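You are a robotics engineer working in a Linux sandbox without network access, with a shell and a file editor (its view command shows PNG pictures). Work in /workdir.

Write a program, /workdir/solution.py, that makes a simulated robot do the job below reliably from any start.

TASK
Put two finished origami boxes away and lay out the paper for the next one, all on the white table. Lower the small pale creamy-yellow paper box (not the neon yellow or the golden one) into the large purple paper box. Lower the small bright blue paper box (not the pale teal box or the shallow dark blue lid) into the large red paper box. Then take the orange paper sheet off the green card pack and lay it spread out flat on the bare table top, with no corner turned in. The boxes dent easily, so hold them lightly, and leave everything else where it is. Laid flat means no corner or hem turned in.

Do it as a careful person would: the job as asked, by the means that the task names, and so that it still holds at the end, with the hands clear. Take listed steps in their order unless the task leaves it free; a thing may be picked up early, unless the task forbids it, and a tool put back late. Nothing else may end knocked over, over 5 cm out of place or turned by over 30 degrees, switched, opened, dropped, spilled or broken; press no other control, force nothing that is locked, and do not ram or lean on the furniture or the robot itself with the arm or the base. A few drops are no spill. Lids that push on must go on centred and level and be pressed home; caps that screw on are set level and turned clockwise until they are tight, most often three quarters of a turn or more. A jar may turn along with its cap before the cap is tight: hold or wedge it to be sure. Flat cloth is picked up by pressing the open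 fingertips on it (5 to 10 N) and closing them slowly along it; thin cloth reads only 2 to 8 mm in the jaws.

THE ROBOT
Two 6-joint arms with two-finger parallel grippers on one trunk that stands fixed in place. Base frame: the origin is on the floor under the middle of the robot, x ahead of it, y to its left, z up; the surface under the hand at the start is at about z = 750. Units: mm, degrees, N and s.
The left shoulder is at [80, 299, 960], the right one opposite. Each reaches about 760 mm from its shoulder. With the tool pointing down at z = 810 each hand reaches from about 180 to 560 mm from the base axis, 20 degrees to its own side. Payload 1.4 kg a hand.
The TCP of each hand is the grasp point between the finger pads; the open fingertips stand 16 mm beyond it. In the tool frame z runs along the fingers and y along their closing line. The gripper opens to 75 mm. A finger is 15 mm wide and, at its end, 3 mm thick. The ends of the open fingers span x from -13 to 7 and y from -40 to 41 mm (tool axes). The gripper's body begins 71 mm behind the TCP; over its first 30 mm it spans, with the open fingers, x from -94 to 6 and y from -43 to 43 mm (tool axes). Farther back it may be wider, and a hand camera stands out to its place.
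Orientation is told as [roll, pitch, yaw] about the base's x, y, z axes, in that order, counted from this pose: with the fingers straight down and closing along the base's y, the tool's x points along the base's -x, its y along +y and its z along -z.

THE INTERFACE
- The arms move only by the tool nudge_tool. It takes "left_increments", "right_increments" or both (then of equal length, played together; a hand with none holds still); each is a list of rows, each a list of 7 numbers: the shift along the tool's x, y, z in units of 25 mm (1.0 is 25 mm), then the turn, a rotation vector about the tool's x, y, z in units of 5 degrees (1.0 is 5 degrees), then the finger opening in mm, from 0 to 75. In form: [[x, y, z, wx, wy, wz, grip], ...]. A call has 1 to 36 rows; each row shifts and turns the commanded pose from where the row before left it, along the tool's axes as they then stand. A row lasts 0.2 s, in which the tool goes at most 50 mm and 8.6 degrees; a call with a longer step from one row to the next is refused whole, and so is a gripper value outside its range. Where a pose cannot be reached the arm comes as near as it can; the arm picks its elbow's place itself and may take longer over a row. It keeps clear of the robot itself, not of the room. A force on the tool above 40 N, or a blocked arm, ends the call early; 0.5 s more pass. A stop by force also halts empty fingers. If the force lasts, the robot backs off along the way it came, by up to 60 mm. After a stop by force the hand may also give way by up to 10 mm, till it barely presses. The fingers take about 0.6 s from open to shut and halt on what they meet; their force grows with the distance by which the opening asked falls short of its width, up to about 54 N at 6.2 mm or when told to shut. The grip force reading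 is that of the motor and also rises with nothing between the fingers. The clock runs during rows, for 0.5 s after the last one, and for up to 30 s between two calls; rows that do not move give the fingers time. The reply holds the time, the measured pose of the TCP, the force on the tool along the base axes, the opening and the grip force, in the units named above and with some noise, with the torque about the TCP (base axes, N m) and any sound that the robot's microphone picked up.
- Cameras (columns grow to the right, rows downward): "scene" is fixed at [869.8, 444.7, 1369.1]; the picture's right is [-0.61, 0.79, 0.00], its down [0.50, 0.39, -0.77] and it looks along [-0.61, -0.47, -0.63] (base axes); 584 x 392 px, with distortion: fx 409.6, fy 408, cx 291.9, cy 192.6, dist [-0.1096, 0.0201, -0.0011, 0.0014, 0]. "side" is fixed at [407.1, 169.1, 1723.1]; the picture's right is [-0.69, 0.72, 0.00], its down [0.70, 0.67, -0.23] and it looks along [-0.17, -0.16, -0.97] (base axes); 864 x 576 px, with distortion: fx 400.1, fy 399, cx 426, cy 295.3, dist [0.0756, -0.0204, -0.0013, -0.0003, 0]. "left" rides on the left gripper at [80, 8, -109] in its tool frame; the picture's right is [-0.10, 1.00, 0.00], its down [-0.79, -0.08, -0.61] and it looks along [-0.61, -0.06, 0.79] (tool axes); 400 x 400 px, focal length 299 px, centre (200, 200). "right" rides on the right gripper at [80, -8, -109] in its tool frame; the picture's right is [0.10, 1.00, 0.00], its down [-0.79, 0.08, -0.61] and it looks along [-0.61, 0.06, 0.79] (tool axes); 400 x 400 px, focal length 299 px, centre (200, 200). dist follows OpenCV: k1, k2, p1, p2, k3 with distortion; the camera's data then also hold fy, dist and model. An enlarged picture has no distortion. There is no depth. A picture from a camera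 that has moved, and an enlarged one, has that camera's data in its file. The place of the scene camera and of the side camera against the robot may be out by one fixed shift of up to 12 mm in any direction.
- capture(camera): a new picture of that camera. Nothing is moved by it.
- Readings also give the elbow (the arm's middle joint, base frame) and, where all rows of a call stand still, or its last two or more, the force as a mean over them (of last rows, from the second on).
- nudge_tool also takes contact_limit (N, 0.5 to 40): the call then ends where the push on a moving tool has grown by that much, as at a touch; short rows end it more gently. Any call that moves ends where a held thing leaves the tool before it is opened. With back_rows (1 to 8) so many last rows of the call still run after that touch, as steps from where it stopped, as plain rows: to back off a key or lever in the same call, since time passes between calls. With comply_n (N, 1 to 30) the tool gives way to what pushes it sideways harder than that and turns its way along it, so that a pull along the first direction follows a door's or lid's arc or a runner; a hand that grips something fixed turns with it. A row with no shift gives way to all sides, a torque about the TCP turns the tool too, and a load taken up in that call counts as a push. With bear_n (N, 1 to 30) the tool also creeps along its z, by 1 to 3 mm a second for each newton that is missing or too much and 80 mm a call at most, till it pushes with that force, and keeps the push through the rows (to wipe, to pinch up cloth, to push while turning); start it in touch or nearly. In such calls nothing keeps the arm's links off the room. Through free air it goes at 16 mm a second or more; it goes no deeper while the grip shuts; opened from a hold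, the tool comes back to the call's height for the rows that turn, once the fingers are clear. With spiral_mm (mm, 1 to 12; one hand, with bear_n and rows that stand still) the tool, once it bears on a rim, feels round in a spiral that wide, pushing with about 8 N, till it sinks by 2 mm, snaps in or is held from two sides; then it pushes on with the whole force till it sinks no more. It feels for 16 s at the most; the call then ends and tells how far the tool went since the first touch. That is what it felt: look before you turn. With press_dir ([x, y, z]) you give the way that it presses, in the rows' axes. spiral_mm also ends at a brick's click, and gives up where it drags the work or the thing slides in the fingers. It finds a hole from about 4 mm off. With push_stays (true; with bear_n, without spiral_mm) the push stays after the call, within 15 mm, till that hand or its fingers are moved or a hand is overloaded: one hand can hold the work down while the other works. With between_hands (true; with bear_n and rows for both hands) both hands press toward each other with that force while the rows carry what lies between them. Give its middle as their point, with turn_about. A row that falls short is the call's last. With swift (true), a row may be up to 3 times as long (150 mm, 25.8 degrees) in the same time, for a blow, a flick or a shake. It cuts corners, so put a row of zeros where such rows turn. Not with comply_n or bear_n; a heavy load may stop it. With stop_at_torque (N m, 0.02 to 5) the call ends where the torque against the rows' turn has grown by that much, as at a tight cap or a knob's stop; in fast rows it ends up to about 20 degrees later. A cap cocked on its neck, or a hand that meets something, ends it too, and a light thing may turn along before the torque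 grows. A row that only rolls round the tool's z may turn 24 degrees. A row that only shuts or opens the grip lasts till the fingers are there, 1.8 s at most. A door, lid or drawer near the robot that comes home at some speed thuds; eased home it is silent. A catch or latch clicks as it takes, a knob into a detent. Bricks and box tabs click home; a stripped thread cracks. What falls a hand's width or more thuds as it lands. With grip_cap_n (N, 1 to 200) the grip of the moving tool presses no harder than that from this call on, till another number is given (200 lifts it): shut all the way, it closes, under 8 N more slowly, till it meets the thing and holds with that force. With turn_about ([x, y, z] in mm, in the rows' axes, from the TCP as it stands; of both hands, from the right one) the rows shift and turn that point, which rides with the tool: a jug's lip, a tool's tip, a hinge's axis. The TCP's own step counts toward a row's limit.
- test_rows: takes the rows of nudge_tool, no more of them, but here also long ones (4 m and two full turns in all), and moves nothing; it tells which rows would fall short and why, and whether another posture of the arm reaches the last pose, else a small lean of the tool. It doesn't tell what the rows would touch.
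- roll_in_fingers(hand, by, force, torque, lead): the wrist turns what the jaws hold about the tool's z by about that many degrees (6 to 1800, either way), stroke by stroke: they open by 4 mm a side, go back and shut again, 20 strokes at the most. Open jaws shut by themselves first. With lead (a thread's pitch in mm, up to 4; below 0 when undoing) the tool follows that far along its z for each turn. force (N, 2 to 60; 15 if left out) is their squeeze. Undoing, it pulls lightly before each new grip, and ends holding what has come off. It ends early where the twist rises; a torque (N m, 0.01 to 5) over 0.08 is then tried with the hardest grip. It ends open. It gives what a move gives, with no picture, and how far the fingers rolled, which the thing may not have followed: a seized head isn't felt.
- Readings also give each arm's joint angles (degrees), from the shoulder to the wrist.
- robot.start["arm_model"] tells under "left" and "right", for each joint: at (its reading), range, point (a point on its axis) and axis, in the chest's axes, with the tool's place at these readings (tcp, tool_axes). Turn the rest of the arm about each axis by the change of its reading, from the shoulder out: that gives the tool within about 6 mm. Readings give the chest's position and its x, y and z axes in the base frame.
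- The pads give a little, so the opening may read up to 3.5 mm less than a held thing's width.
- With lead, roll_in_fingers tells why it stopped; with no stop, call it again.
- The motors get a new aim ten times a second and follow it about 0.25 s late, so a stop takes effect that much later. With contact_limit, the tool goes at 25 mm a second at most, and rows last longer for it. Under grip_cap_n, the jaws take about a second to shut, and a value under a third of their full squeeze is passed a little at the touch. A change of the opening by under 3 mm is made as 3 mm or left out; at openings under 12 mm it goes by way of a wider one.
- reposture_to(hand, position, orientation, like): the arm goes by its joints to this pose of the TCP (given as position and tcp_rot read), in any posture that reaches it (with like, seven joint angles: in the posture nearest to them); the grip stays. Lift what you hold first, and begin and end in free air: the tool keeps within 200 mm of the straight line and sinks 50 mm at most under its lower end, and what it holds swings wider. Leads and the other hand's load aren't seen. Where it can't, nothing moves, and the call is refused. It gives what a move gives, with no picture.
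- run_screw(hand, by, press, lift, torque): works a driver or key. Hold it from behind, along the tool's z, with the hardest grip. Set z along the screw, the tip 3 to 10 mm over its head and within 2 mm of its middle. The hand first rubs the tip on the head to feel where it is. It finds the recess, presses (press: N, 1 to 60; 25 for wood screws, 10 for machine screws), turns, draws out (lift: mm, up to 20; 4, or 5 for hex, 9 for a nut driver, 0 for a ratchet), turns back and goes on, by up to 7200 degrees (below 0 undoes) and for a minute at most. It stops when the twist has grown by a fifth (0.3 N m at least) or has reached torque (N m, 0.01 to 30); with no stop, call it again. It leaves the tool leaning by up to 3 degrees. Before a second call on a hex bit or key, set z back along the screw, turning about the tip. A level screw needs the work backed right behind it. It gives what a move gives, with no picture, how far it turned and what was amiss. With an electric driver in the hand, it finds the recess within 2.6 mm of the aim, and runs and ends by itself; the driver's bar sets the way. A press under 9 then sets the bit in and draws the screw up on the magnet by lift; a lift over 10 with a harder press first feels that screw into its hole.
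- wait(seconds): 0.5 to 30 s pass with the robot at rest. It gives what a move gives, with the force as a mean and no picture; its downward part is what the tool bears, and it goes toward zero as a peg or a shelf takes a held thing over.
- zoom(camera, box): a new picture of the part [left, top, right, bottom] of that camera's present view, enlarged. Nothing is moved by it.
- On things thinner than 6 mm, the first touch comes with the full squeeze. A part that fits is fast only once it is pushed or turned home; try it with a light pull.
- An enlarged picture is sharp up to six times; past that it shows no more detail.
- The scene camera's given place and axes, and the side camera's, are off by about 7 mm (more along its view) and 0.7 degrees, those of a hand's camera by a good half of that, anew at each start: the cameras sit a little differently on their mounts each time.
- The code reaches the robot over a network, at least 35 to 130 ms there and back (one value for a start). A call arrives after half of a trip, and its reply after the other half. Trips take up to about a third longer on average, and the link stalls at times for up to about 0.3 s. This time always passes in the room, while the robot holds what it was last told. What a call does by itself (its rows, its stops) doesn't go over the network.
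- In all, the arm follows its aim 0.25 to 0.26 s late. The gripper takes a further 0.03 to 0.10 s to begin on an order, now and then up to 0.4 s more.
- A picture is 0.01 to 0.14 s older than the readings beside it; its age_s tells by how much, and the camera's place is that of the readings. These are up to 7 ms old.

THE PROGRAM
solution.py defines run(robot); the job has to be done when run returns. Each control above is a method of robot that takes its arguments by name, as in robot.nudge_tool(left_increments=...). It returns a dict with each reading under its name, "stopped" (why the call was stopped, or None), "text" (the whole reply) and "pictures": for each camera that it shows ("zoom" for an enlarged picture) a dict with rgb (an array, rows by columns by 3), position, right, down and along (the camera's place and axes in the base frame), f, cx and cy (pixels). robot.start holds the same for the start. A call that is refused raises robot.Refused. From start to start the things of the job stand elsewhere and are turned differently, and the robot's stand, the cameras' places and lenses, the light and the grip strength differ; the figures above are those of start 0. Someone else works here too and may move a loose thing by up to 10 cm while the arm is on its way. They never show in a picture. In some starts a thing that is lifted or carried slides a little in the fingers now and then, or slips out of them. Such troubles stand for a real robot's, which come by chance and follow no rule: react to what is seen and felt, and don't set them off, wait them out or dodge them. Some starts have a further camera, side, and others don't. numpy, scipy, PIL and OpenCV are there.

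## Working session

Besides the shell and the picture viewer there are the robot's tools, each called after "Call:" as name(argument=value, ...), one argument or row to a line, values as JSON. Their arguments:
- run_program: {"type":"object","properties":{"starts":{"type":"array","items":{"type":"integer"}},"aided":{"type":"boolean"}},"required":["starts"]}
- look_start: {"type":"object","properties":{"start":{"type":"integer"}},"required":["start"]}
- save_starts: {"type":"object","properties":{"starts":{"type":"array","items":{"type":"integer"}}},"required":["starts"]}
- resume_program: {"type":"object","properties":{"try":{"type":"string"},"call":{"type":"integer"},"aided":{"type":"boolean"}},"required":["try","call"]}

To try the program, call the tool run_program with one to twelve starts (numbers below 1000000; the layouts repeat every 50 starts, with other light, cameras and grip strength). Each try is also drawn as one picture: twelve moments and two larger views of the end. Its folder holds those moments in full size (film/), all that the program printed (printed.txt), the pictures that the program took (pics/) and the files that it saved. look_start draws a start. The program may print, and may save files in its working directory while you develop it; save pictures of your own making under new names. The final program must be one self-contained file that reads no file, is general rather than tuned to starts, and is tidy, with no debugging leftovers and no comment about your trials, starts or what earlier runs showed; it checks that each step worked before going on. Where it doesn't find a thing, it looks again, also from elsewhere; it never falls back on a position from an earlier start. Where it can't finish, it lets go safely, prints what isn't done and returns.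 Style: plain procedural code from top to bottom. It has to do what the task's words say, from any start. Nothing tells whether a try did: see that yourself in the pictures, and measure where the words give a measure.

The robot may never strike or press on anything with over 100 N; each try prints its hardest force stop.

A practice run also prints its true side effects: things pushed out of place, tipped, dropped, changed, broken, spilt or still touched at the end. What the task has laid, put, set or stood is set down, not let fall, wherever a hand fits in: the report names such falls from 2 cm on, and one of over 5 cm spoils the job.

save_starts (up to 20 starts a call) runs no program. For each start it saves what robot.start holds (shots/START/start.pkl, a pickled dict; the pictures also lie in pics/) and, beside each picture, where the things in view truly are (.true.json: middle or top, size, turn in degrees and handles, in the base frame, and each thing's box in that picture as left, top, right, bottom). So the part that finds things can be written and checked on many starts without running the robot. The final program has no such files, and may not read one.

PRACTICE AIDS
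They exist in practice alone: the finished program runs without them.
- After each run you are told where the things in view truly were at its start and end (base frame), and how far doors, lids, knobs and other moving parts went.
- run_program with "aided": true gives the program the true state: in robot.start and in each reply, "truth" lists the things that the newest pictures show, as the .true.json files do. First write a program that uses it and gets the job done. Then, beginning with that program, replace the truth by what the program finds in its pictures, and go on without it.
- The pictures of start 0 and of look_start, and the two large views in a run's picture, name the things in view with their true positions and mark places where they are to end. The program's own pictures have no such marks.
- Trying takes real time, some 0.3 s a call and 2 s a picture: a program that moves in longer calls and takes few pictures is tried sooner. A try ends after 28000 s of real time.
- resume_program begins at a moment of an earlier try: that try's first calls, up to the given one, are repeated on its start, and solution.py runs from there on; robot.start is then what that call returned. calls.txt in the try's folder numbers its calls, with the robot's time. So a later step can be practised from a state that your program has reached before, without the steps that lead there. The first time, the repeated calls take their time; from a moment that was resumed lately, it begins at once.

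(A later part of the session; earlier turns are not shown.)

```bash
cd /workdir && cat src/a_head.py src/b_arm.py
```

```text
"""Put two origami boxes into larger ones and lay a paper sheet on the bare table.

A small box is carried by a light pinch on one wall, since a grip across it would
dent it. The sheet is slid off its pack under the fingertips, since a pinch would
crease it. Things are found by colour and placed by fitting their outlines.

Lengths are in mm and angles in degrees, in the base frame. The pose of a thing is
"at" (the middle of its underside) and "axes"; that of a hand is the point between
its fingertips and the tool's axes. A heading is a turn about the vertical, and a
lean swings the fingers forward about their closing line.
"""
import itertools

import cv2
import numpy as np
from scipy import ndimage
from scipy.spatial.transform import Rotation

HANDS = ("left", "right")
UP = np.array([0.0, 0.0, 1.0])
TABLE = 750.0

# The things: length, width, height; hue, its tolerance, least and most saturation.
SIZE = {"pale yellow": (53.5, 53.5, 26), "blue": (54.2, 54.2, 26),
        "purple": (74, 74, 36), "red": (74, 74, 36),
        "sheet": (150, 150, 0), "pack": (212, 150, 13)}
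COLOUR = {"pale yellow": (56, 11, 0.30, 0.86), "blue": (197, 13, 0.45, 1.0),
          "purple": (264, 18, 0.25, 0.85), "red": (1, 12, 0.40, 1.0),
          "sheet": (27, 9, 0.45, 0.92), "pack": (97, 14, 0.20, 1.0)}
SMALL, LARGE = ("pale yellow", "blue"), ("purple", "red")
BOXES = SMALL + LARGE
CORNERS = np.array(list(itertools.product((-0.5, 0.5), (-0.5, 0.5), (0, 1))))

# The robot: its hand in tool axes from the fingertips, and the beam under its arms.
DOWN = np.diag([-1.0, 1.0, -1.0])
TIP = np.array([-3.0, 0.0, 16.0])
CAMERA = np.array([83.0, 0.0, -125.0])
CAMERA_RADIUS = 18
HULL = np.array([*itertools.product((-91, -40, 13), (-49, 0, 49), (-75, -115)),
                 *itertools.product((-10, 10), (-22, 22), (0, -40))], float)
BEAM = np.array([[-80.0, -430.0, 800.0], [160.0, 430.0, 860.0]])
ARM_FOOT_RADIUS = 42
ROWS = 36

# Where the left hand looks for what the fixed cameras miss: x, y and heading.
LOOKOUTS = ((400, 60, -25), (480, 300, 0), (380, 540, 35), (300, 100, -80), (300, 520, 100))

# Finger openings, and how the boxes are handled.
OPEN, STRADDLE, PRESSING, LET_GO = 75, 26, 16, 6.5
PINCHES = [2.3, 2.0, 1.8, 1.8] + 24 * [1.5]
PINCH_DEPTH = 15
CARRY_HEIGHT = TABLE + 66
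TRAVEL_HEIGHT = TABLE + 110
LEANS = (0, 6, 12, 18, 24, 28, 32, 36, 40, 44)

# The push of pressing fingertips in N, and the places on the sheet where they may press.
PUSH = 2
PRESS_CELLS = list(itertools.product((-6, -5, -3, 0, 3, 5, 6), repeat=2))

# Headings and leans of the pressing hand; leaning back, it reaches closer to the beam.
PRESS_POSES = [(heading, 0) for heading in range(-135, 180, 45)] + [(-30, -25), (0, -25), (30, -25)]

# The side of a cell in maps of the table, and of a step in planning the sheet's way.
CELL, STRIDE = 4.5, 9


# ---------------------------------------------------------------- geometry

def turn(axis, angle):
    return Rotation.from_euler(axis, angle, degrees=True).as_matrix()


def spin(vector):
    return Rotation.from_rotvec(vector, degrees=True).as_matrix()


def spin_between(first, second):
    """The rotation vector, in the first axes, that turns them into the second."""
    return Rotation.from_matrix(first.T @ second).as_rotvec(degrees=True)


def wrap(angle):
    return (angle + 180) % 360 - 180


def bearing(vector):
    return np.degrees(np.arctan2(vector[1], vector[0]))


def heading_of(axes):
    return bearing(axes[:, 1]) - 90


def apart(first, second):
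    """The level distance between two points."""
    return np.hypot(first[0] - second[0], first[1] - second[1])


def pointing(heading, lean=0):
    return turn("z", heading) @ turn("y", -lean) @ DOWN


def facing(axes, heading):
    """The axes of a square thing, relabelled by quarter turns to face the heading."""
    return axes @ turn("z", 90 * round(wrap(heading - heading_of(axes)) / 90))


def corners(name, at, axes):
    return at + (CORNERS * SIZE[name]) @ axes.T


def gap_to(thing, points):
    """The level distance of points from the outline of a thing; below 0 inside it."""
    local = (points - thing["at"])[..., :2] @ turn("z", heading_of(thing["axes"]))[:2, :2]
    excess = np.abs(local) - np.array(SIZE[thing["name"]][:2]) / 2
    return np.linalg.norm(np.maximum(excess, 0), axis=-1) + np.minimum(excess.max(-1), 0)


def lattice(at, heading, cell, count):
    """A level square grid of points, with so many cells to each side of its middle."""
    steps = np.arange(-count, count + 1) * cell
    return at + np.stack(np.broadcast_arrays(steps[:, None], steps, 0), -1) @ turn("z", heading).T


def ramp(value, soft, hard):
    """A cost that is 0 up to the soft limit, 1 at the hard one and infinite past it."""
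    share = np.maximum((value - soft) / (hard - soft), 0)
    return np.where(share > 1, np.inf, share ** 2)


# ---------------------------------------------------------------- arms

def read_arm(start, hand):
    """The link lengths and offsets of an arm, from the robot's own model of it."""
    model = start["arm_model"][hand]
    point = np.array(model["point"]) + start["chest position"]
    axis, angle = np.array(model["axis"]), model["at"]
    tool_axes = np.array(model["tool_axes"]).T
    tip = np.array(model["tcp"]) + start["chest position"] + tool_axes @ TIP
    wrist = point[5] + axis[5] * ((point[6] - point[5]) @ axis[5])
    forearm = point[4] - point[3]
    slope = np.degrees(np.arctan2(forearm @ np.cross(axis[1], UP), forearm[2]))
    return {"foot": np.array([*point[0][:2], point[1][2]]),
            "shoulder": apart(point[0], point[1]),
            "upper": np.linalg.norm(point[3] - point[1]),
            "fore": np.linalg.norm(forearm),
            "last": np.linalg.norm(wrist - point[4]),
            "kink": slope - angle[1] - angle[3],
            "wrist": tool_axes.T @ (wrist - tip)}


def room_to_body(arm, tips, axes):
    """The least gap between the hand and the robot's beam or the arm's own foot."""
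    points = tips[:, None] + np.vstack([HULL, CAMERA]) @ axes.T
    to_beam = np.linalg.norm(points - np.clip(points, *BEAM), axis=2)
    to_foot = np.linalg.norm((points - arm["foot"])[..., :2], axis=2) - ARM_FOOT_RADIUS
    gaps = np.minimum(to_beam, to_foot)
    gaps[:, -1] -= CAMERA_RADIUS
    return gaps.min(1)


def posture(arm, tips, axes):
    """The joint angles for fingertip poses: the arm's bearing, elbow, wrist nod and roll."""
    wrist = np.atleast_2d(tips) + axes @ arm["wrist"] - arm["foot"]
    radius = np.hypot(wrist[:, 0], wrist[:, 1])
    outward = wrist * [1, 1, 0] / radius[:, None]
    pitch = np.arctan2(outward @ axes[:, 2], axes[2, 2]) % (2 * np.pi)
    ahead = radius - arm["shoulder"] - arm["last"] * np.sin(pitch)
    above = wrist[:, 2] - arm["last"] * np.cos(pitch)
    upper, fore = arm["upper"], arm["fore"]
    cosine = (ahead ** 2 + above ** 2 - upper ** 2 - fore ** 2) / (2 * upper * fore)
    elbow = np.arccos(np.clip(cosine, -1, 1))
    dip = np.arctan2(upper * np.sin(elbow), fore + upper * np.cos(elbow))
    nod = pitch - np.arctan2(ahead, above) - dip + np.radians(arm["kink"])
    hinge = np.outer(np.sin(pitch), UP) - np.cos(pitch)[:, None] * outward
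    roll = np.arctan2(np.cross(hinge, axes[:, 2]) @ axes[:, 0], -hinge @ axes[:, 0])
    return np.degrees([np.arctan2(outward[:, 1], outward[:, 0]), elbow, nod, roll])


def strain(arm, tips, axes, reserve=6):
    """How near fingertip poses come to the arm's limits; infinite beyond them.

    A nearly straight arm misreads forces, and one swung far inward meets the trunk.
    """
    angles = posture(arm, tips, axes)
    outward, (elbow, nod, roll) = angles[0] * np.sign(arm["foot"][1]), np.abs(angles[1:])
    return (ramp(elbow, 52, 13 + 1.5 * reserve) + 6 * ramp(elbow, 30, 13) + ramp(elbow, 136, 148)
            + ramp(nod, 70, 87 - reserve / 2) + ramp(roll, 85, 116 - reserve)
            + ramp(outward, 107, 134) + ramp(outward, -64, -76)
            + 2 * ramp(room_to_body(arm, np.atleast_2d(tips), axes), 35, 6 + reserve))


def tool(bot, hand):
    """The fingertip point and the tool's axes as they are read."""
    reading = bot["reading"]
    axes = turn("xyz", reading[hand + "_tcp_rot"]) @ DOWN
    return np.array(reading[hand + "_position"]) + axes @ TIP, axes


def way(arm, start, goal, shares):
    """Poses along a straight line, turning the way round that the wrist can follow."""
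    headings, rests = [], []
    for tip, axes in (start, goal):
        outward = posture(arm, tip, axes)[0, 0]
        headings.append(outward + wrap(heading_of(axes) - outward))
        rests.append(turn("z", -headings[-1]) @ axes)
    rest = spin_between(*rests)
    return [(start[0] + share * (goal[0] - start[0]),
             turn("z", np.interp(share, (0, 1), headings)) @ rests[0] @ spin(share * rest))
            for share in shares]


def paced_way(arm, start, goal, step):
    """A pose for each row, eased in and out, and slower where the elbow has far to go.

    The soft arm swings far off its line when a joint starts or stops abruptly.
    """
    shares = np.linspace(0, 1, 25)
    poses = way(arm, start, goal, shares)
    efforts = [max(np.linalg.norm(second[0] - first[0]) / step,
                   np.linalg.norm(spin_between(first[1], second[1])) / 7,
                   np.abs(posture(arm, *second) - posture(arm, *first))[:2].max() * 6 / step, 1e-6)
               for first, second in zip(poses, poses[1:])]
    total = np.cumsum([0] + efforts)
    count = int(1.6 * total[-1]) + 2
    calls = -(-count // ROWS)
    times = np.linspace(0, calls, 1 + (count if calls == 1 else calls * ROWS))
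    eased = (times // 1 + np.sin(times % 1 * np.pi / 2) ** 2) / calls
    return way(arm, start, goal, np.interp(eased * total[-1], total, shares))


def play(bot, hand, rows, **options):
    """Run rows on one hand; False if the robot cut them short."""
    for first in range(0, len(rows), ROWS):
        increments = {hand + "_increments": rows[first:first + ROWS]}
        try:
            bot["reading"] = bot["robot"].nudge_tool(**increments, **options)
            trouble = bot["reading"]["stopped"]
        except bot["robot"].Refused as refusal:
            trouble = f"refused ({refusal})"
        if trouble:
            print(f"The {hand} hand: {trouble}")
            return False
    return True


def glide(bot, hand, tip, axes, step=35, **options):
    """Command the difference between the pose that is read and the one wanted."""
    poses = paced_way(bot["arm"][hand], tool(bot, hand), (tip, axes), step)
    rows = []
    for (tip0, axes0), (tip1, axes1) in zip(poses, poses[1:]):
        shift = axes0.T @ (tip1 - axes1 @ TIP - tip0 + axes0 @ TIP)
        rows.append([*(shift / 25).tolist(), *(spin_between(axes0, axes1) / 5).tolist(),
                     bot["grip"][hand]])
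    return play(bot, hand, rows, **options)


def move(bot, hand, tip, axes, within=6.0, step=35):
    """Glide to a pose, and again while joint friction leaves the hand short of it.

    False if it is stopped or stays far off; a pose of the latter kind is not planned again.
    """
    for _ in range(4):
        if not glide(bot, hand, tip, axes, step):
            return False
        miss = np.linalg.norm(tool(bot, hand)[0] - tip)
        if miss < within:
            break
    if miss > 18:
        bot["barred"][hand].append((tip, axes))
    return miss <= 18


def rise(bot, hand, height, step=20):
    """Lift the hand, drawing it in where the arm would be stretched too far."""
    arm = bot["arm"][hand]
    for _ in range(3):
        tip, axes = tool(bot, hand)
        if tip[2] > height - 6:
            return True
        inward = (arm["foot"] - tip) * [1, 1, 0] / apart(arm["foot"], tip)
        for share in np.linspace(0, 0.6, 7):
            goal = tip + (height - tip[2]) * (UP + share * inward)
            if posture(arm, goal, axes)[1, 0] > 40:
                break
        if move(bot, hand, goal, axes, step=step):
            return True
        step /= 2
    return False


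def travel(bot, hand, tip, axes, height=TRAVEL_HEIGHT):
    """Go up to a safe height, across, and down to the pose."""
    arm, (here, turned) = bot["arm"][hand], tool(bot, hand)
    for level in (height, height + 40, height + 80):
        first, last = (np.array([p[0], p[1], max(p[2], level)]) for p in (here, tip))
        poses = way(arm, (first, turned), (last, axes), np.linspace(0, 1, 25))
        if min(room_to_body(arm, p[None], a)[0] for p, a in poses) > 8:
            break
    return (rise(bot, hand, level)
            and (last[2] == tip[2] or glide(bot, hand, last, axes))
            and move(bot, hand, tip, axes))


def set_fingers(bot, hand, opening, **options):
    bot["grip"][hand] = float(opening)
    play(bot, hand, [[0.0] * 6 + [float(opening)]], **options)


def park(bot, hand, outward=0):
    """Bring the hand high up beside its shoulder, out of the way."""
    side = 1 if hand == "left" else -1
    tip = np.array([260.0 + outward, side * 440.0, TABLE + 290])
    if np.linalg.norm(tool(bot, hand)[0] - tip) > 20:
        travel(bot, hand, tip, pointing(side * 20, 12))


def go_to(bot, hand, tip, axes, opening):
    """Travel to a pose with an empty hand, once the other one is parked.

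    Where the robot's body bars the straight way, the hand goes round by its own parking place.
    """
    park(bot, HANDS[hand == "left"])
    rise(bot, hand, min(tip[2], TRAVEL_HEIGHT))
    bot["grip"][hand] = float(opening)
    near = apart(tool(bot, hand)[0], tip) < 60
    if travel(bot, hand, tip, axes, min(tip[2], TRAVEL_HEIGHT) if near else TRAVEL_HEIGHT):
        return True
    park(bot, hand)
    return travel(bot, hand, tip, axes)


def light_push(axes):
    """The options with which a hand keeps bearing lightly straight down."""
    return {"bear_n": PUSH, "press_dir": (-axes[2]).tolist()}


def touch_down(bot, hand, point, axes):
    """Let the fingertips sink from above a point until they bear on something."""
    if not (go_to(bot, hand, point + UP * 45, axes, PRESSING)
            and move(bot, hand, point + UP * 17, axes, 3, step=10)):
        return False
    for _ in range(5):
        height = tool(bot, hand)[0][2]
        if not play(bot, hand, [[0.0] * 6 + [float(PRESSING)]] * 10, **light_push(axes)):
            return False
        if tool(bot, hand)[0][2] > height - 1.5:
            return True
    return False
```

```bash
cd /workdir && cat src/f_box.py src/z_run.py
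```

```text
# ---------------------------------------------------------------- handling the boxes

def held_box(bot, hand, hold):
    tip, axes = tool(bot, hand)
    return {"name": hold["name"], "at": tip + axes @ hold["at"], "axes": axes @ hold["axes"]}


def check_hold(bot, hand, hold, picture, behind=()):
    """How the box now sits in the fingers, or None if it is not in them."""
    name, box, (tip, axes) = hold["name"], held_box(bot, hand, hold), tool(bot, hand)
    signs = evidence(picture, name, behind)
    fit = refine(picture, signs, name, box["at"], box["axes"], (4, 2, 4, 2, 4, 2))
    if fit["match"] < 0.92:
        slides = ((0, 0, 0), (0, 0, -8), (9, 0, 0), (-9, 0, 0))
        for pitch, slide in itertools.product((0, -20, 20), slides):
            swing = box["axes"] @ turn("y", pitch) @ box["axes"].T
            at = tip + swing @ (box["at"] - tip) + box["axes"] @ slide
            other = refine(picture, signs, name, at, swing @ box["axes"], (8, 2, 8, 3, 12, 3))
            if other["match"] > fit["match"] + 0.015:
                fit = other
    along, across, up = np.abs(fit["axes"].T @ (tip - fit["at"]))
    _, width, height = SIZE[name]
    pinched = along < width / 2 + 6 and abs(across - width / 2) < 7 and up < height + 3
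    if pinched and fit["match"] > 0.8 and fit["seen"] > 0.15:
        return hold_of(fit, tip, axes)
    return hold if rate(picture, signs, name, box["at"], box["axes"])["seen"] > 0.7 else None


def pinch(bot, hand):
    """Close on a wall by ever smaller openings, until it is held with a few newtons.

    Walls differ in thickness and the fingers do not stop exactly. The grip cap is the last
    resort, as it is passed on so thin a thing.
    """
    for opening in PINCHES:
        set_fingers(bot, hand, opening)
        if 1.8 < bot["reading"][hand + "_grip_force"] < 12:
            return
        set_fingers(bot, hand, LET_GO)
    set_fingers(bot, hand, 0, grip_cap_n=2)


def withdraw(bot, hand):
    """Let go and draw the fingers straight up."""
    set_fingers(bot, hand, LET_GO)
    rise(bot, hand, tool(bot, hand)[0][2] + 50, step=8)
    set_fingers(bot, hand, STRADDLE)


def approach(bot, box, grasp):
    """Bring the open fingers astride the wall in steps, looking after each.

    Returns the box as last seen (None if lost) and whether the fingers got there.
    """
    hand, name = grasp["hand"], box["name"]
    tip, axes = pinch_pose(box, grasp)
    planned = pose_cost(bot, hand, tip, axes, box)
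    if not go_to(bot, hand, tip - axes[:, 2] * 60 + UP * 45, axes, STRADDLE):
        return None, False
    for back, lift in ((25, 25), (8, 17), (0, 0), (0, 0)):
        seen = follow(look(bot, hand), box, behind=others(name))
        if seen is None:
            return None, False
        moved, box = apart(seen["at"], box["at"]), seen
        bot["things"][name] = box
        tip, axes = pinch_pose(box, grasp)
        if back > 20:
            unfit = moved > 45 or pose_cost(bot, hand, tip, axes, box) > planned + 0.3
        else:
            unfit = moved > 12 or np.isinf(pose_cost(bot, hand, tip, axes, box, 0))
        twist = np.linalg.norm(spin_between(tool(bot, hand)[1], axes))
        if unfit or twist > 25 or crowded(bot, box, grasp):
            return box, False
        aim = tip - axes[:, 2] * back + UP * lift
        miss = facing(box["axes"], grasp["heading"]).T @ (tool(bot, hand)[0] - aim)
        if (np.abs(miss) > (6, 2.5, 3)).any() and not move(bot, hand, aim, axes, 2.5, step=10):
            return None, False
    return box, True


def lift(bot, box, grasp):
    """Pinch the wall between the fingers and lift the box; how it is held, or None."""
    hand = grasp["hand"]
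    hold = hold_of(box, *tool(bot, hand))
    hold["at"][1] = -grasp["side"] * (SIZE[box["name"]][1] / 2 - 0.5)
    pinch(bot, hand)
    del bot["things"][box["name"]]
    rise(bot, hand, tool(bot, hand)[0][2] + max(CARRY_HEIGHT - box["at"][2], 25), step=10)
    return check_hold(bot, hand, hold, look(bot, hand))


def line_up(bot, hand, hold, seat):
    """Carry the held box to just above its seat, steering by the hand's camera.

    The seat is a large box, or a bare spot named after the held box. Returns how the box
    is held (None if it has slipped out) and the seat as last seen (None if not reached).
    """
    boxed = seat["name"] != hold["name"]
    _, tip, axes = seat_pose(bot, hand, hold, seat, quarters(seat), reserve=0)
    if tip is None:
        return hold, None
    hover = tip + UP * (CARRY_HEIGHT - TABLE) - axes[:, 2] * [50, 50, 0]
    going = travel(bot, hand, hover, axes, hover[2] - 6)
    for step, height in enumerate([50] + 5 * [43] + [None]):
        picture = look(bot, hand)
        hold = check_hold(bot, hand, hold, picture)
        if hold is None or not going:
            return hold, None
        if boxed:
            seen = follow(picture, seat, behind=others(seat["name"]))
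            bot["things"][seat["name"]] = seen or seat
            if seen is None or apart(seen["at"], seat["at"]) > (15 if step else 45):
                return hold, None
            seat = bot["sighted"][hand][seat["name"]] = seen
        _, tip, axes = seat_pose(bot, hand, hold, seat, [heading_of(axes)], reserve=0)
        if tip is None:
            return hold, None
        here, turned = tool(bot, hand)
        true = apart(here, tip) < 3 and np.linalg.norm(spin_between(turned, axes)) < 4
        if height is None or (step > 1 and true):
            return hold, seat
        going = move(bot, hand, tip + UP * height, axes, 2.0, step=8)


def set_down(bot, hand, hold, seat):
    """Lower the box from just above its seat, with a look on the way.

    If it may have slipped, the fingers end higher, so as not to press on its rim.
    """
    heading = heading_of(tool(bot, hand)[1])
    _, tip, axes = seat_pose(bot, hand, hold, seat, [heading], reserve=0)
    going = move(bot, hand, tip + UP * 20, axes, 2.0, step=8)
    hold = check_hold(bot, hand, hold, look(bot, hand), behind=LARGE)
    if hold:
        cost, *pose = seat_pose(bot, hand, hold, seat, [heading], reserve=0)
        tip, axes = pose if np.isfinite(cost) else (tip, axes)
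    move(bot, hand, tip + UP * (0 if going and hold else 12), axes, 2.0, step=8)


def deliver(bot, hand, hold, goal, origin, seat, pictures):
    """Stand the held box on its goal, or else on a bare spot or where it was, and let go."""
    for attempt in range(7):
        hold, reached = line_up(bot, hand, hold, goal)
        if hold is None:
            print(f"The {origin['name']} box is no longer in the fingers.")
            break
        if reached:
            set_down(bot, hand, hold, reached)
            break
        if goal["name"] == seat["name"] and attempt < 3:
            goal = bot["things"][seat["name"]]
            if attempt == 1:
                views = [look(bot, camera) for camera in bot["lens"]]
                goal = best_of(views, seat["name"]) or goal
        elif attempt < 5:
            grasp = {"hand": hand, "hold": hold, "cost": 0}
            goal = plan_halfway(bot, [grasp], hold["name"], seat, pictures)[2] or origin
        else:
            goal = origin
    withdraw(bot, hand)


def contents(picture, name, seat):
    """What a picture tells of a small box in a large one; None if it does not show that.

    Returns the share of the mouth that has its colour, and how far the picture speaks
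    for its standing flat in there (below 0: against). Its outer walls take on the large
    box's tint, and a tilt hardly shows from above.
    """
    seat = follow(picture, seat, behind=others(seat["name"]))
    if seat is None or seat["seen"] < 0.25:
        return None
    rim = corners(seat["name"], seat["at"], seat["axes"])[1::2]
    mouth = polygon(picture["hue"].shape, project(picture, rim))
    signs = evidence(picture, name)
    signs[(grow(~mouth, 2) | ~coloured(picture, seat["name"])) & (signs < 0)] = 0
    starts = [seat["at"] + seat["axes"] @ (x, y, 1) for x in (-5, 5) for y in (-5, 5)]
    fits = [refine(picture, signs, name, at, seat["axes"], (4, 4, 1, 1, 1, 10)) for at in starts]
    match = max(min(fit["match"], 5 * fit["seen"]) for fit in fits)
    sight = picture["position"] - seat["at"]
    slant = np.linalg.norm(sight[:2]) / np.linalg.norm(sight)
    return (signs[mouth] > 0).mean(), max(match - 0.93, -0.1) * slant


def look_inside(bot, name, seat):
    """Whether a small box is in the large one, and stands flat; from more places if in doubt."""
    share, verdict = 0, 0
    for pictures in close_views(bot, seat["at"] + UP * 20, 110):
        reports = [report for picture in pictures if (report := contents(picture, name, seat))]
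        share = max([share] + [report[0] for report in reports])
        verdict += sum(report[1] for report in reports)
        if reports and (share < 0.05 or verdict > 0.02):
            break
    return share > 0.15, verdict > 0


def tap_down(bot, seat):
    """Touch the middle of the large box, so that a box that leans in it slides flat."""
    poses = [(max(pose_cost(bot, hand, seat["at"] + UP * height, pointing(heading, lean), seat)
                  for height in (12, 110)) + (lean / 30) ** 2, hand, heading, lean)
             for hand, heading, lean in itertools.product(HANDS, quarters(seat), LEANS)]
    cost, hand, heading, lean = min(poses)
    axes = pointing(heading, lean)
    hover = seat["at"] + UP * 75 - axes[:, 2] * 25
    if np.isfinite(cost) and go_to(bot, hand, hover, axes, PRESSING):
        seat = follow(look(bot, hand), seat, behind=others(seat["name"]))
        if seat:
            touch_down(bot, hand, seat["at"] + UP * 50, axes)
        rise(bot, hand, TRAVEL_HEIGHT, step=8)


def stow(bot, name, large):
    """Put a small box into a large one; True once it is seen standing in it."""
    seat, taps = None, 0
    for attempt in range(12):
        pictures = overview(bot)
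        box = bot["things"].get(name)
        seat = find_again(bot, seat, pictures) if seat else find(bot, large, pictures)
        if seat is None:
            print(f"The {large} box is nowhere to be seen.")
            return False
        if attempt or merit(box) < 0.6 or gap_to(seat, box["at"]) < 45:
            inside, flat = look_inside(bot, name, seat)
            if inside and (flat or taps == 2):
                return flat
            if inside:
                tap_down(bot, seat)
                taps += 1
                continue
        box = find(bot, name, pictures)
        if box is None:
            print(f"The {name} box is nowhere to be seen.")
            return False
        bot["things"].update({name: box, large: seat})
        for _ in range(4):
            grasp, goal = plan_move(bot, box, seat, pictures)
            if grasp is None:
                print(f"No arm can bring the {name} box to the {large} one.")
                return False
            box, astride = approach(bot, box, grasp)
            if astride or box is None:
                break
        if astride:
            hold = lift(bot, box, grasp)
            if hold:
                deliver(bot, grasp["hand"], hold, goal, box, seat, pictures)
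            else:
                print(f"The {name} box did not come up with the fingers.")
                withdraw(bot, grasp["hand"])
    return False


# ---------------------------------------------------------------- the job

def wake(robot):
    """Everything that the program keeps track of."""
    start = robot.start
    return {"robot": robot, "reading": start, "reading_at_start": start, "things": {},
            "arm": {hand: read_arm(start, hand) for hand in HANDS},
            "grip": {hand: float(min(start[hand + "_grip_width"], OPEN)) for hand in HANDS},
            "mount": {hand: np.zeros(3) for hand in HANDS},
            "barred": {hand: [] for hand in HANDS}, "sighted": {hand: {} for hand in HANDS},
            "lens": {camera: develop(picture) for camera, picture in start["pictures"].items()
                     if camera not in HANDS}}


def run(robot):
    bot = wake(robot)
    calibrate_hands(bot)
    for name, large in zip(SMALL, LARGE):
        if not stow(bot, name, large):
            print(f"Not done: the {name} box is not in the {large} box.")
    if not lay_sheet(bot):
        print("Not done: the orange sheet does not lie flat on the bare table.")
    for hand in HANDS:
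        park(bot, hand)
```

```bash
cd /workdir && cat src/g_sheet.py src/e_plan.py
```

```text
# ---------------------------------------------------------------- the sheet

def find_pack(picture, near):
    """The card pack at or near a point, or None.

    Little of it may show and its label is as white as the table, so nearness counts too.
    """
    signs = evidence(picture, "pack", ["sheet"])
    votes = np.maximum(signs, -0.3)
    best = (-np.inf, None, None)
    for heading in range(0, 180, 4):
        points = lattice(np.array([near[0], near[1], TABLE + 7]), heading, 4, 60)
        shares = cv2.blur(sample(votes, project(picture, points)), (37, 53))
        scores = (shares - np.linalg.norm(points - points[60, 60], axis=2) / 1000)[27:-27, 27:-27]
        cell = np.unravel_index(scores.argmax(), scores.shape)
        if scores[cell] > best[0]:
            best = (scores[cell], points[27:, 27:][cell] - UP * 7, turn("z", heading))
    pack = refine(picture, signs, "pack", *best[1:], (8, 8, 0.1, 0.1, 0.1, 3))
    return pack if pack["match"] > 0.4 and pack["seen"] > 0.06 else None


def drape(pack, points):
    """The height of the sheet at points on or beside the pack."""
    return TABLE + SIZE["pack"][2] * np.clip(1 - gap_to(pack, points) / 70, 0, 1)


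def sight_sheet(picture, near, pack):
    """The sheet and the pack as one picture shows them, or Nones."""
    sheet = locate(picture, "sheet", TABLE + 7, near, 220)
    if merit(sheet) < 0.7:
        return None, None
    pack = find_pack(picture, (pack or sheet)["at"]) or pack
    if pack is None:
        return None, None
    heights = drape(pack, corners("sheet", sheet["at"], sheet["axes"]))
    at = ground(picture, project(picture, sheet["at"]), heights.mean())
    slant = (0.5 if picture["fixed"] else 3) + np.ptp(heights) / 4
    signs = evidence(picture, "sheet")
    return refine(picture, signs, "sheet", at, sheet["axes"], (9, 9, 0.1, slant, slant, 5)), pack


def register(picture, seen, sheet):
    """The picture with its camera shifted, so that it shows the sheet where another does."""
    swing = sheet["axes"] @ facing(seen["axes"], heading_of(sheet["axes"])).T
    return dict(picture, axes=swing @ picture["axes"],
                position=sheet["at"] + swing @ (picture["position"] - seen["at"]))


def fringe(picture, points):
    """Which points the sheet, or the blur round it, hides in a picture."""
    mask = grow(coloured(picture, "sheet"), 4).astype(np.float32)
    return sample(mask, project(picture, points)) > 0.5


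def surroundings(pictures, sheet, pack):
    """Maps on a grid round the sheet, in its own axes, for planning its way.

    room: the gap to anything but bare table that it would have with its middle there;
    toll: the cost of passing there; to_pack: the distance from the pack, below 0 on it.
    """
    points = lattice(sheet["at"] * [1, 1, 0] + UP * TABLE, heading_of(sheet["axes"]), CELL, 100)
    bare, taken = table_map(pictures, points)
    to_sheet, to_pack = gap_to(sheet, points), gap_to(pack, points)
    covered = to_sheet < 5
    for picture in pictures:
        covered |= (to_sheet < 35) & fringe(picture, points)
    taken &= ~covered
    free = ~without_crumbs(~bare & ~covered) & (to_pack > 0)
    half = SIZE["sheet"][0] / 2
    room = ndimage.distance_transform_cdt(np.pad(free, 1))[1:-1, 1:-1] * CELL - half
    beside = ~free & (to_pack > 25)
    burden = 300.0 * (beside & taken) + 12 * beside + (to_pack < 0)
    bulky = ndimage.binary_opening(ndimage.binary_fill_holes(beside & taken), np.ones((5, 5)))
    graze = half + 14 - cv2.distanceTransform(np.uint8(~bulky), cv2.DIST_C, 3) * CELL
    toll = (1 + ndimage.uniform_filter(burden, int(2 * half / CELL) + 4)
            + 0.04 * np.clip(graze, 0, None) ** 2)
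    inner = np.s_[28:-28:2, 28:-28:2]
    return {"room": room[inner], "toll": toll[inner], "to_pack": to_pack[inner]}


def neighbours(costs):
    """The least of the costs beside each cell, and of those across its corners."""
    padded = np.pad(costs, ((0, 0), (1, 1), (1, 1)), constant_values=np.inf)
    along = np.minimum(padded[:, :-2], padded[:, 2:])
    across = np.minimum(padded[:, 1:-1, :-2], padded[:, 1:-1, 2:])
    return np.minimum(along[..., 1:-1], across), np.minimum(along[..., :-2], along[..., 2:])


def pressing_costs(bot, maps, points, slack):
    """The ways of pressing on the sheet, and what each costs with its middle at each point.

    A press near the pack's edge may crease the sheet. Slack (0 to 1) narrows all margins.
    """
    raised = maps["to_pack"] < 0
    footing = np.where(raised, 2 * ramp(maps["to_pack"], -35, -20 + 8 * slack),
                       4 * ramp(maps["to_pack"], 100, 50 - 20 * slack))
    presses, efforts = [], []
    for hand, (heading, lean) in itertools.product(HANDS, PRESS_POSES):
        axes = pointing(heading, lean)
        reach = np.maximum(*(strain(bot["arm"][hand], points.reshape(-1, 3) + UP * lift, axes,
                                    6 - 6 * slack) for lift in (0, 45)))
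        reach = reach.reshape(points.shape[:2]) + footing
        if lean:
            reach = np.where(raised, reach + 0.5, np.inf)
        for cell in PRESS_CELLS if np.isfinite(reach).any() else ():
            presses.append((hand, axes, cell))
            efforts.append(maps["toll"] + (np.abs(cell).max() / 6) ** 4
                           + ndimage.shift(reach, np.negative(cell), order=0, cval=np.inf))
    return presses, np.array(efforts, np.float32)


def costs_to_go(efforts, room):
    """Spread the cost of the way from the roomy spots: while pressing, and once let go."""
    resting = (90 * ramp(room, 45, 13)).astype(np.float32)
    pressing = np.full_like(efforts, np.inf)
    for _ in range(90):
        loose = np.minimum(resting, pressing.min(0) + 25)
        straight, diagonal = neighbours(pressing)
        cheaper = efforts + np.minimum(np.minimum(straight, diagonal + 0.41 * efforts), loose)
        if np.array_equal(cheaper, pressing):
            break
        pressing = cheaper
    return pressing, loose


def plan_stroke(bot, maps, sheet):
    """The first stroke on the cheapest way to a roomy spot, with that way's cost; or None.

    A stroke keeps one heading and one place on the sheet, and never crosses the pack's edge.
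    """
    middle = len(maps["room"]) // 2
    points = lattice(sheet["at"], heading_of(sheet["axes"]), STRIDE, middle)
    for slack in (0, 0.5, 1):
        presses, efforts = pressing_costs(bot, maps, points, slack)
        if not presses:
            return None
        pressing, loose = costs_to_go(efforts, maps["room"])
        first_steps = neighbours(pressing[:, middle - 1:middle + 2, middle - 1:middle + 2])
        opening = efforts[:, middle, middle] + np.minimum(*first_steps)[:, 1, 1] + 150 * slack
        if np.isfinite(opening.min()):
            break
    else:
        return None
    costs, (hand, axes, cell) = pressing[opening.argmin()], presses[opening.argmin()]
    route = [(middle, middle)]
    while True:
        row, column = route[-1]
        nearby = [(row + i, column + j) for i in (0, -1, 1) for j in (0, -1, 1) if i or j]
        onward = min((place for place in nearby if min(place) >= 0 and max(place) < len(costs)),
                     key=lambda place: costs[place])
        if len(route) > 1 and loose[row, column] <= costs[onward]:
            break
        route.append(onward)
    return {"hand": hand, "axes": axes, "cost": opening.min(),
            "points": [points[row + cell[0], column + cell[1]] for row, column in route]}


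def study(bot, sheet, pack):
    """Map the table round the sheet, from the more places the dearer its way seems.

    Returns the sheet, the pack, the maps and the stroke (None if there is none).
    """
    registered, maps, stroke = [], None, None
    around = [sheet["at"] + 130 * turn("z", angle)[:, 0] for angle in range(0, 360, 60)]
    places = [sheet["at"]] + sorted(around, key=lambda place: -apart(place, (0, 0)))
    views = itertools.chain(*(close_views(bot, place, 380) for place in places))
    for count, pictures in enumerate(views):
        for picture in pictures:
            seen, seen_pack = sight_sheet(picture, sheet["at"], pack)
            if seen and not registered:
                sheet, pack = seen, seen_pack
            if seen:
                registered.append(register(picture, seen, sheet))
        if registered:
            maps = surroundings(registered, sheet, pack)
            stroke = plan_stroke(bot, maps, sheet)
            if stroke and stroke["cost"] < 140 + 25 * count:
                break
    return sheet, pack, maps, stroke


def aim_stroke(bot, maps, sheet, stroke, leeway):
    """Hover over the stroke's start and plan it anew from where the hand sees the sheet.

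    The wrist has play, so the sheet's heading is kept and tells how far the hand is turned.
    None if the sheet is farther than the leeway from its mapped place: it may have been moved.
    """
    mapped, heading = sheet["at"], heading_of(sheet["axes"])
    for _ in range(4):
        hand, axes, start = stroke["hand"], stroke["axes"], stroke["points"][0]
        for back, height in ((60, 70), (30, 70), (0, 70), (0, 45), (0, 130)):
            hover = start + UP * height + turn("z", heading_of(axes)) @ [-back, 0, 0]
            widened = hover + np.outer((-20, 20), axes[:, 1])
            seen = (strain(bot["arm"][hand], widened, axes).max() < (3 if back else np.inf)
                    and go_to(bot, hand, hover, axes, OPEN) and follow(look(bot, hand), sheet))
            if seen:
                break
        else:
            return None
        twist, tip = wrap(heading - heading_of(facing(seen["axes"], heading))), tool(bot, hand)[0]
        sheet = dict(sheet, at=tip + turn("z", twist) @ (seen["at"] - tip))
        if abs(twist) > 14 or apart(sheet["at"], mapped) > leeway:
            return None
        stroke = plan_stroke(bot, maps, sheet)
        if stroke is None or (stroke["hand"] == hand and np.allclose(stroke["axes"], axes)):
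            break
    return stroke


def drag(bot, hand, axes, points):
    """Press the fingertips on the first point, draw them along the others, and lift."""
    if touch_down(bot, hand, points[0], axes):
        for point in points[:0:-5][::-1] + 2 * points[-1:]:
            tip, turned = tool(bot, hand)
            goal = np.array([*point[:2], tip[2]])
            if apart(tip, goal) > 3 and not glide(bot, hand, goal, turned, 12, **light_push(axes)):
                break
    rise(bot, hand, TABLE + 60, step=8)


def inspect(bot, sheet):
    """Look closely: is there bare table all along the sheet's edges, and does it lie flat?"""
    heading = heading_of(sheet["axes"])
    level = dict(sheet, at=sheet["at"] * [1, 1, 0] + UP * TABLE, axes=turn("z", heading))
    points = lattice(level["at"], heading, 2, 45)
    margin = np.abs(gap_to(level, points) - 6) < 1.5
    registered, flat = [], False
    for pictures in close_views(bot, level["at"], 170):
        for picture in pictures:
            seen = follow(picture, level)
            if merit(seen) > 0.65:
                registered.append(register(picture, seen, level))
                flat |= min(seen["match"], seen["seen"]) > 0.93
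        bare, taken = table_map(registered, points)
        for picture in registered:
            taken &= ~fringe(picture, points)
        if taken[margin].any():
            return False, flat
        if bare[margin].mean() > 0.9 and flat:
            break
    return bare[margin].mean() > 0.7, flat


def lay_sheet(bot):
    """Slide the sheet off the pack; True once it is seen flat with bare table all round."""
    pack, last = None, None
    for _ in range(16):
        sheet = find(bot, "sheet", overview(bot))
        if sheet is None:
            print("The orange sheet is nowhere to be seen.")
            return False
        if pack and gap_to(pack, sheet["at"]) > 40:
            clear, flat = inspect(bot, sheet)
            if clear:
                return flat
        sheet, pack, maps, stroke = study(bot, sheet, pack)
        if stroke is None:
            print("No way was found to slide the sheet to a bare spot.")
            return False
        unmoved, last = last and apart(last["at"], sheet["at"]) < 20, sheet
        stroke = aim_stroke(bot, maps, sheet, stroke, 70 if unmoved else 33)
        if stroke:
            drag(bot, stroke["hand"], stroke["axes"], stroke["points"])
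    return False


# ---------------------------------------------------------------- planning for the boxes

def top_of(thing):
    return corners(thing["name"], thing["at"], thing["axes"])[:, 2].max()


def height_over_table(point, thing):
    """Reckoned from a thing nearby, since the arm's readings are off by the same at both."""
    return (point - thing["at"]) @ thing["axes"][:, 2] + max(thing["at"][2] - TABLE, 0)


def pose_cost(bot, hand, tip, axes, beside, reserve=6):
    """The arm's strain at a pose beside a thing, plus its camera's nearness to what is under it."""
    for place, turned in bot["barred"][hand]:
        if np.linalg.norm(place - tip) < 30 and np.linalg.norm(spin_between(turned, axes)) < 7:
            return np.inf
    camera = tip + axes @ CAMERA
    floor = max([13] + [top_of(thing) - min(thing["at"][2], TABLE)
                        for thing in bot["things"].values()
                        if gap_to(thing, camera) < CAMERA_RADIUS + 20])
    clearance = height_over_table(camera, beside) - CAMERA_RADIUS - floor
    return float(strain(bot["arm"][hand], tip, axes, reserve)[0] + ramp(clearance, 20, 2 + reserve))


def pinch_pose(box, grasp):
    """The pose in which the fingers straddle one wall of a box."""
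    frame = facing(box["axes"], grasp["heading"])
    _, width, height = SIZE[box["name"]]
    ahead = PINCH_DEPTH * np.tan(np.radians(grasp["lean"])) / 2
    tip = box["at"] + frame @ [ahead, grasp["side"] * (width / 2 - 0.5), height - PINCH_DEPTH]
    across, along = frame[:, 1], pointing(heading_of(frame), grasp["lean"])[:, 2]
    along = along - across * (across @ along)
    along /= np.linalg.norm(along)
    return tip, np.array([np.cross(across, along), across, along]).T


def hold_of(box, tip, axes):
    """The pose of a box in tool axes, from the fingertips."""
    return {"name": box["name"], "at": axes.T @ (box["at"] - tip),
            "axes": axes.T @ facing(box["axes"], heading_of(axes))}


def seat_pose(bot, hand, hold, seat, headings, reserve=6):
    """The cheapest pose that stands the held box on a seat: cost, fingertips, axes.

    The box sits a little off centre to leave room for the outer finger, and may be
    pitched by a few degrees where the arm cannot reach otherwise.
    """
    best = (np.inf, None, None)
    for heading, pitch in itertools.product(headings, (0, -4, 4, -8, 8)):
        penalty = (pitch / 4) ** 2
        if penalty < best[0]:
            frame = facing(seat["axes"], heading) @ turn("y", pitch)
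            axes = frame @ hold["axes"].T
            raised = 3.5 + 27 * np.sin(np.radians(abs(pitch)))
            at = seat["at"] + frame[:, 1] * 1.5 * np.sign(hold["at"][1]) + UP * raised
            tip = at - axes @ hold["at"]
            cost = penalty + max(pose_cost(bot, hand, tip + UP * lift, axes, seat, reserve)
                                 for lift in (0, 55))
            if cost < best[0]:
                best = (cost, tip, axes)
    return best


def quarters(thing):
    return [heading_of(thing["axes"]) + 90 * k for k in range(4)]


def crowded(bot, box, grasp):
    """Whether another box stands where the outer finger of a pinch would come down."""
    tip, axes = pinch_pose(box, grasp)
    outer = tip + grasp["side"] * axes[:, 1] * (STRADDLE / 2 + 3)
    return any(gap_to(thing, outer) < 10 and top_of(thing) > tip[2] - 4
               for thing in bot["things"].values() if thing["name"] != box["name"])


def grasps(bot, box):
    """Every way of pinching the box that an arm can reach, the cheapest first."""
    found = []
    for hand, heading, side, lean in itertools.product(HANDS, quarters(box), (-1, 1), LEANS):
        grasp = {"hand": hand, "heading": heading, "side": side, "lean": lean}
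        tip, axes = pinch_pose(box, grasp)
        cost = pose_cost(bot, hand, tip, axes, box) + (lean / 50) ** 2
        if np.isfinite(cost):
            cost += max(pose_cost(bot, hand, tip + offset, axes, box)
                        for offset in (25 * (UP - axes[:, 2]), 50 * UP)) / 2
        if np.isfinite(cost) and not crowded(bot, box, grasp):
            found.append(dict(grasp, cost=cost, hold=hold_of(box, tip, axes)))
    return sorted(found, key=lambda grasp: grasp["cost"])


def as_seen_by(bot, hand, seat):
    """A seat where this hand last saw it, unless it has moved; each arm errs in its own way."""
    seen = bot["sighted"][hand].get(seat["name"], seat)
    return seen if apart(seen["at"], seat["at"]) < 30 else seat


def best_grasp(bot, choices, seat):
    """The cheapest of the grasps with which the box can also be seated: cost, grasp."""
    best = (np.inf, None)
    for grasp in choices:
        if grasp["cost"] < best[0]:
            goal = as_seen_by(bot, grasp["hand"], seat)
            seating = seat_pose(bot, grasp["hand"], grasp["hold"], goal, quarters(goal))[0]
            cost = grasp["cost"] + seating
            if cost < best[0]:
                best = (cost, grasp)
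    return best


def plan_halfway(bot, choices, name, seat, pictures):
    """One of the grasps and a bare spot to stand the box on: cost, grasp, spot.

    The cost is over 20 if no second grasp could seat the box from there.
    """
    points = lattice(np.array([420.0, 0.0, TABLE]), 0, CELL, 150)
    room = ndimage.distance_transform_edt(table_map(pictures, points)[0]) * CELL
    places = [(place, free) for place, free
              in zip(points[::10, ::10].reshape(-1, 3), room[::10, ::10].ravel())
              if free > 55 and 240 < place[0] < 580 and abs(place[1]) < 600]
    places.sort(key=lambda entry: apart(entry[0], seat["at"]) / 5 - min(entry[1], 85))
    best = (np.inf, None, None)
    for (place, free), angle in itertools.product(places[:14], (0, 30, 60)):
        spot = {"name": name, "at": place, "axes": turn("z", angle)}
        cost, grasp = best_grasp(bot, choices, spot)
        cost += (max(85 - free, 0) / 30) ** 2
        if cost < best[0]:
            cost += min(best_grasp(bot, grasps(bot, spot), seat)[0], 20)
            if cost < best[0]:
                best = (cost, grasp, spot)
    return best


def plan_move(bot, box, seat, pictures):
    """A grasp and where to go with it: the seat or a spot halfway; Nones if neither."""
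    choices = grasps(bot, box)
    grasp = best_grasp(bot, choices, seat)[1]
    if grasp:
        return grasp, as_seen_by(bot, grasp["hand"], seat)
    cost, grasp, spot = plan_halfway(bot, choices, box["name"], seat, pictures)
    return (grasp, spot) if cost < 20 else (None, None)
```

```bash
cd /workdir && sed -n 140,170p runs/048_start4205/calls.txt | cut -c1-260; cat dev/dbg.py | head -70
```

```text
140 221.2 s nudge_tool
141 223.0 s nudge_tool
142 224.3 s nudge_tool
143 225.3 s nudge_tool
144 227.1 s nudge_tool
145 229.7 s nudge_tool
146 232.3 s nudge_tool
147 234.9 s nudge_tool
148 236.7 s nudge_tool
149 240.8 s nudge_tool
150 240.9 s capture
151 241.0 s capture
152 241.7 s zoom
153 241.8 s zoom
154 250.0 s nudge_tool
155 251.2 s nudge_tool
156 251.2 s capture
157 255.0 s nudge_tool
158 255.9 s nudge_tool
159 257.7 s nudge_tool
160 259.1 s nudge_tool
161 261.1 s nudge_tool
162 263.6 s nudge_tool
163 266.2 s nudge_tool
164 268.8 s nudge_tool
165 270.9 s nudge_tool
166 273.5 s nudge_tool
167 275.7 s nudge_tool
168 278.4 s nudge_tool
169 279.6 s nudge_tool
170 281.2 s nudge_tool


# ================= development only =================
import pickle, time
np.set_printoptions(precision=1, suppress=True, linewidth=220)
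DBG = {"truth": {}, "log": [], "verbose": False}
TRUE_NAMES = {'pale yellow':'pale yellow paper box','blue':'blue paper box','purple':'purple large paper box','red':'red large paper box','sheet':'orange paper sheet','pack':'sealed card pack'}
class Spy:
    def __init__(s, r): s.r = r; s.start = r.start; s.Refused = r.Refused; s.n = 0
    def __getattr__(s, k):
        f = getattr(s.r, k)
        def g(**kw):
            o = f(**kw); s.n += 1; DBG['n'] = s.n
            for t in o.get('truth', []): DBG['truth'][t['name']] = t
            DBG['fresh'] = [t['name'] for t in o.get('truth', [])]
            if o.get('heard'): dlog('HEARD', o['heard'])
            for key in o:
                if 'out of reach' in key: dlog('REACH', key, o[key])
            DBG['t'] = o.get('time_s', DBG.get('t'))
            return o
        return g
DLINES = []
def tilt_of(axes): return np.degrees(np.arccos(np.clip(axes[2, 2], -1, 1)))
def dlog(*a): DLINES.append('[%s|%s] ' % (DBG.get('n'), DBG.get('t')) + ' '.join(str(x) for x in a))
def dtrue(n):
    t = DBG['truth'].get(TRUE_NAMES[n])
    if not t: return ''
    if n == 'sheet': return 'TRUE %s top %s open %s yaw %.0f' % (t['centre'], t['top_z'], t['lies_open'], (bearing(np.subtract(t['own_corners'][1], t['own_corners'][0])) + 45) % 90 - 45)
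    return 'TRUE %s yaw %d tilt %s z %s' % (t['centre'][:2], (t['yaw'] + 45) % 90 - 45, t['tilt'], t['foot_top_z'])
def dthing(t):
    if t is None: return 'None'
    return '%s %s yaw %.0f up %s m %.2f s %.2f %s' % (t['name'], t['at'], (heading_of(t['axes']) + 45) % 90 - 45, np.degrees(t['axes'][:2, 2]), t.get('match', 0), t.get('seen', 0), dtrue(t['name']))
def dwrap(name, after):
    if name not in globals(): return
    f = globals()[name]
    def g(*a, **k):
        o = f(*a, **k); after(o, *a, **k); return o
    globals()[name] = g
def d_look(o, bot, cam, part=None):
    DBG['log'].append(dict(cam=cam, n=DBG['n'], pic={k: v for k, v in o.items() if k not in ('even', 'hue', 'saturation', 'value')}, fits=[], truth=dict(DBG['truth']), tool={h: tool(bot, h) for h in HANDS}, reading={k: v for k, v in bot['reading'].items() if k not in ('pictures', 'truth', 'arm_model')}))
    o['entry'] = DBG['log'][-1]
def d_fit(pic, t):
    if t is not None and 'entry' in pic: pic['entry']['fits'].append({k: np.copy(v) if isinstance(v, np.ndarray) else v for k, v in t.items()})
dwrap('look', d_look)
dwrap('locate', lambda o, pic, *a, **k: d_fit(pic, o if merit(o) else None))
dwrap('follow', lambda o, pic, *a, **k: (dlog('  follow #%d' % (len(DBG['log']) - 1), dthing(o)), d_fit(pic, o)))
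def d_hold(o, bot, hand, hold, pic, *a, **k):
    if o is None: return dlog('  hold None', dtrue(hold['name']))
    b = held_box(bot, hand, o); d_fit(pic, b); r = rate(pic, evidence(pic, b['name'], *a, **k), b['name'], b['at'], b['axes'])
    dlog('  hold #%d' % (len(DBG['log']) - 1), 'tip in box', b['axes'].T @ (tool(bot, hand)[0] - b['at']), 'pitch %.0f' % np.degrees(np.arcsin(o['axes'][2, 0])), 'F', bot['reading'][hand + '_grip_force'], dthing(r))
dwrap('check_hold', d_hold)
dwrap('find', lambda o, *a: dlog('find', dthing(o)))
dwrap('move', lambda o, bot, hand, tip, axes, *a, **k: dlog('    move', hand[0], tip, 'err', tool(bot, hand)[0] - tip, spin_between(axes, tool(bot, hand)[1]), '' if o else 'STOPPED ' + str(bot['reading']['stopped'])))
dwrap('set_fingers', lambda o, bot, hand, g, **k: dlog('    fingers', g, bot['reading'][hand + '_grip_width'], bot['reading'][hand + '_grip_force']))
dwrap('plan_move', lambda o, bot, box, *a: dlog('PLAN', box['name'], o[0] and '%s h %.0f side %d lean %d cost %.2f' % (o[0]['hand'], wrap(o[0]['heading']), o[0]['side'], o[0]['lean'], o[0]['cost']), o[1] and (o[1]['name'], o[1]['at'])))
dwrap('approach', lambda o, *a: dlog('APPROACH', o[0] is not None, o[1]))
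dwrap('lift', lambda o, *a: dlog('LIFT', 'ok' if o else 'FAILED'))
dwrap('plan_stroke', lambda o, bot, maps, sheet: dlog('STROKE', o and (o['hand'], round(heading_of(o['axes'])), round(tilt_of(-o['axes'])), o['points'][0], o['points'][-1], len(o['points']), int(o['cost']))))
dwrap('sight_sheet', lambda o, pic, *a: (dlog('sight #%d' % (len(DBG['log']) - 1), pic['camera'], dthing(o[0]), '|', dthing(o[1])), d_fit(pic, o[0]), d_fit(pic, o[1])))
dwrap('surroundings', lambda o, pics, sheet, pack: (dlog('MAP room', o['room'][36, 36], 'best', o['room'].max()), DBG['log'][-1].update(map=(table_map(pics, lattice(sheet['at'] * [1, 1, 0] + UP * TABLE, 0, 3, 140)), sheet, pack))))
dwrap('glide', lambda o, bot, hand, tip, axes, *a, **k: k.get('bear_n') and dlog('    drag', tip, 'at', tool(bot, hand)[0], bot['reading'][hand + '_tcp_rot'], bot['reading'][hand + '_force']))
dwrap('look_inside', lambda o, bot, n, seat: dlog('STOWED', bool(o[0]), bool(o[1]), dtrue(n)))
dwrap('tap_down', lambda o, bot, seat: dlog('=== TAP'))
dwrap('inspect', lambda o, bot, s: dlog('=== INSPECT', o, dtrue('sheet')))
dwrap('stow', lambda o, bot, n, l: dlog('=== STOW', n, o))
dwrap('lay_sheet', lambda o, bot: dlog('=== SHEET', o))
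dwrap('line_up', lambda o, *a: dlog('LOWER', o[1] is not None, 'held' if o[0] else 'SLIPPED'))
dwrap('contents', lambda o, pic, n, seat: (dlog('INSIDE', o and '%.2f %.3f' % o), pic['entry'].update(inside=(n, seat))))
dwrap('calibrate_hands', lambda o, bot: dlog('mount', bot['mount']))
_run = run
```

```bash
cd /workdir && python3 - <<'E'
import pickle
L=pickle.load(open('runs/048_start4205/log.pkl','rb'))
print(type(L),len(L))
for i,e in enumerate(L):
    if 134<=e['n']<=160:
        r=e['reading']; print(i,e['cam'],e['n'],r.get('right_position'),r.get('right_force'),r.get('right_joint angles'),r.get('right_elbow'))
E
cat runs/048_start4205/printed.txt | cut -c1-600; ls runs/048_start4205/film
```

```text
<class 'list'> 64
47 scene 134 [254.1, -438.2, 1055.2] [-1.8, 1.8, -3.0] [-35.5, -6.9, 0.0, 92.8, 81.8, 86.0, -14.8] [50.9, -293.0, 1222.0]
48 side 135 [254.1, -438.2, 1055.2] [-1.8, 1.8, -3.0] [-35.5, -6.9, 0.0, 92.8, 81.8, 86.0, -14.8] [50.9, -293.0, 1222.0]
49 right 138 [243.2, -329.6, 851.0] [0.0, -1.7, 2.9] [-22.0, -8.8, 0.0, 143.5, 44.9, 89.8, 67.8] [40.9, -291.9, 1221.2]
50 scene 150 [253.5, -438.2, 1056.8] [-1.9, 3.3, -5.1] [-34.7, -7.0, 0.0, 92.5, 82.0, 87.4, -14.4] [49.9, -293.2, 1221.8]
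51 side 151 [253.5, -438.2, 1056.8] [-1.9, 3.3, -5.1] [-34.7, -7.0, 0.0, 92.5, 82.0, 87.4, -14.4] [49.9, -293.2, 1221.8]
52 scene 152 [253.5, -438.2, 1056.8] [-1.9, 3.3, -5.1] [-34.7, -7.0, 0.0, 92.5, 82.0, 87.4, -14.4] [49.9, -293.2, 1221.8]
53 side 153 [253.5, -438.2, 1056.8] [-1.9, 3.3, -5.1] [-34.7, -7.0, 0.0, 92.5, 82.0, 87.4, -14.4] [49.9, -293.2, 1221.8]
54 right 156 [243.6, -330.1, 850.0] [-1.3, -0.5, 2.9] [-22.1, -8.7, 0.0, 143.6, 44.5, 89.9, 67.8] [42.0, -292.0, 1220.9]
The left hand: stopped in row 7 (left hand): the held thing left the tool; the commanded pose is now the measured one
The right hand: stopped in row 10 (right hand): the force on the tool passed its limit at 40 N (the readings are from after the stop); the commanded pose is now the measured one
00_0s.png
01_43s.png
02_61s.png
03_84s.png
04_107s.png
05_137s.png
06_153s.png
07_185s.png
08_220s.png
09_269s.png
10_302s.png
11_345s.png
```

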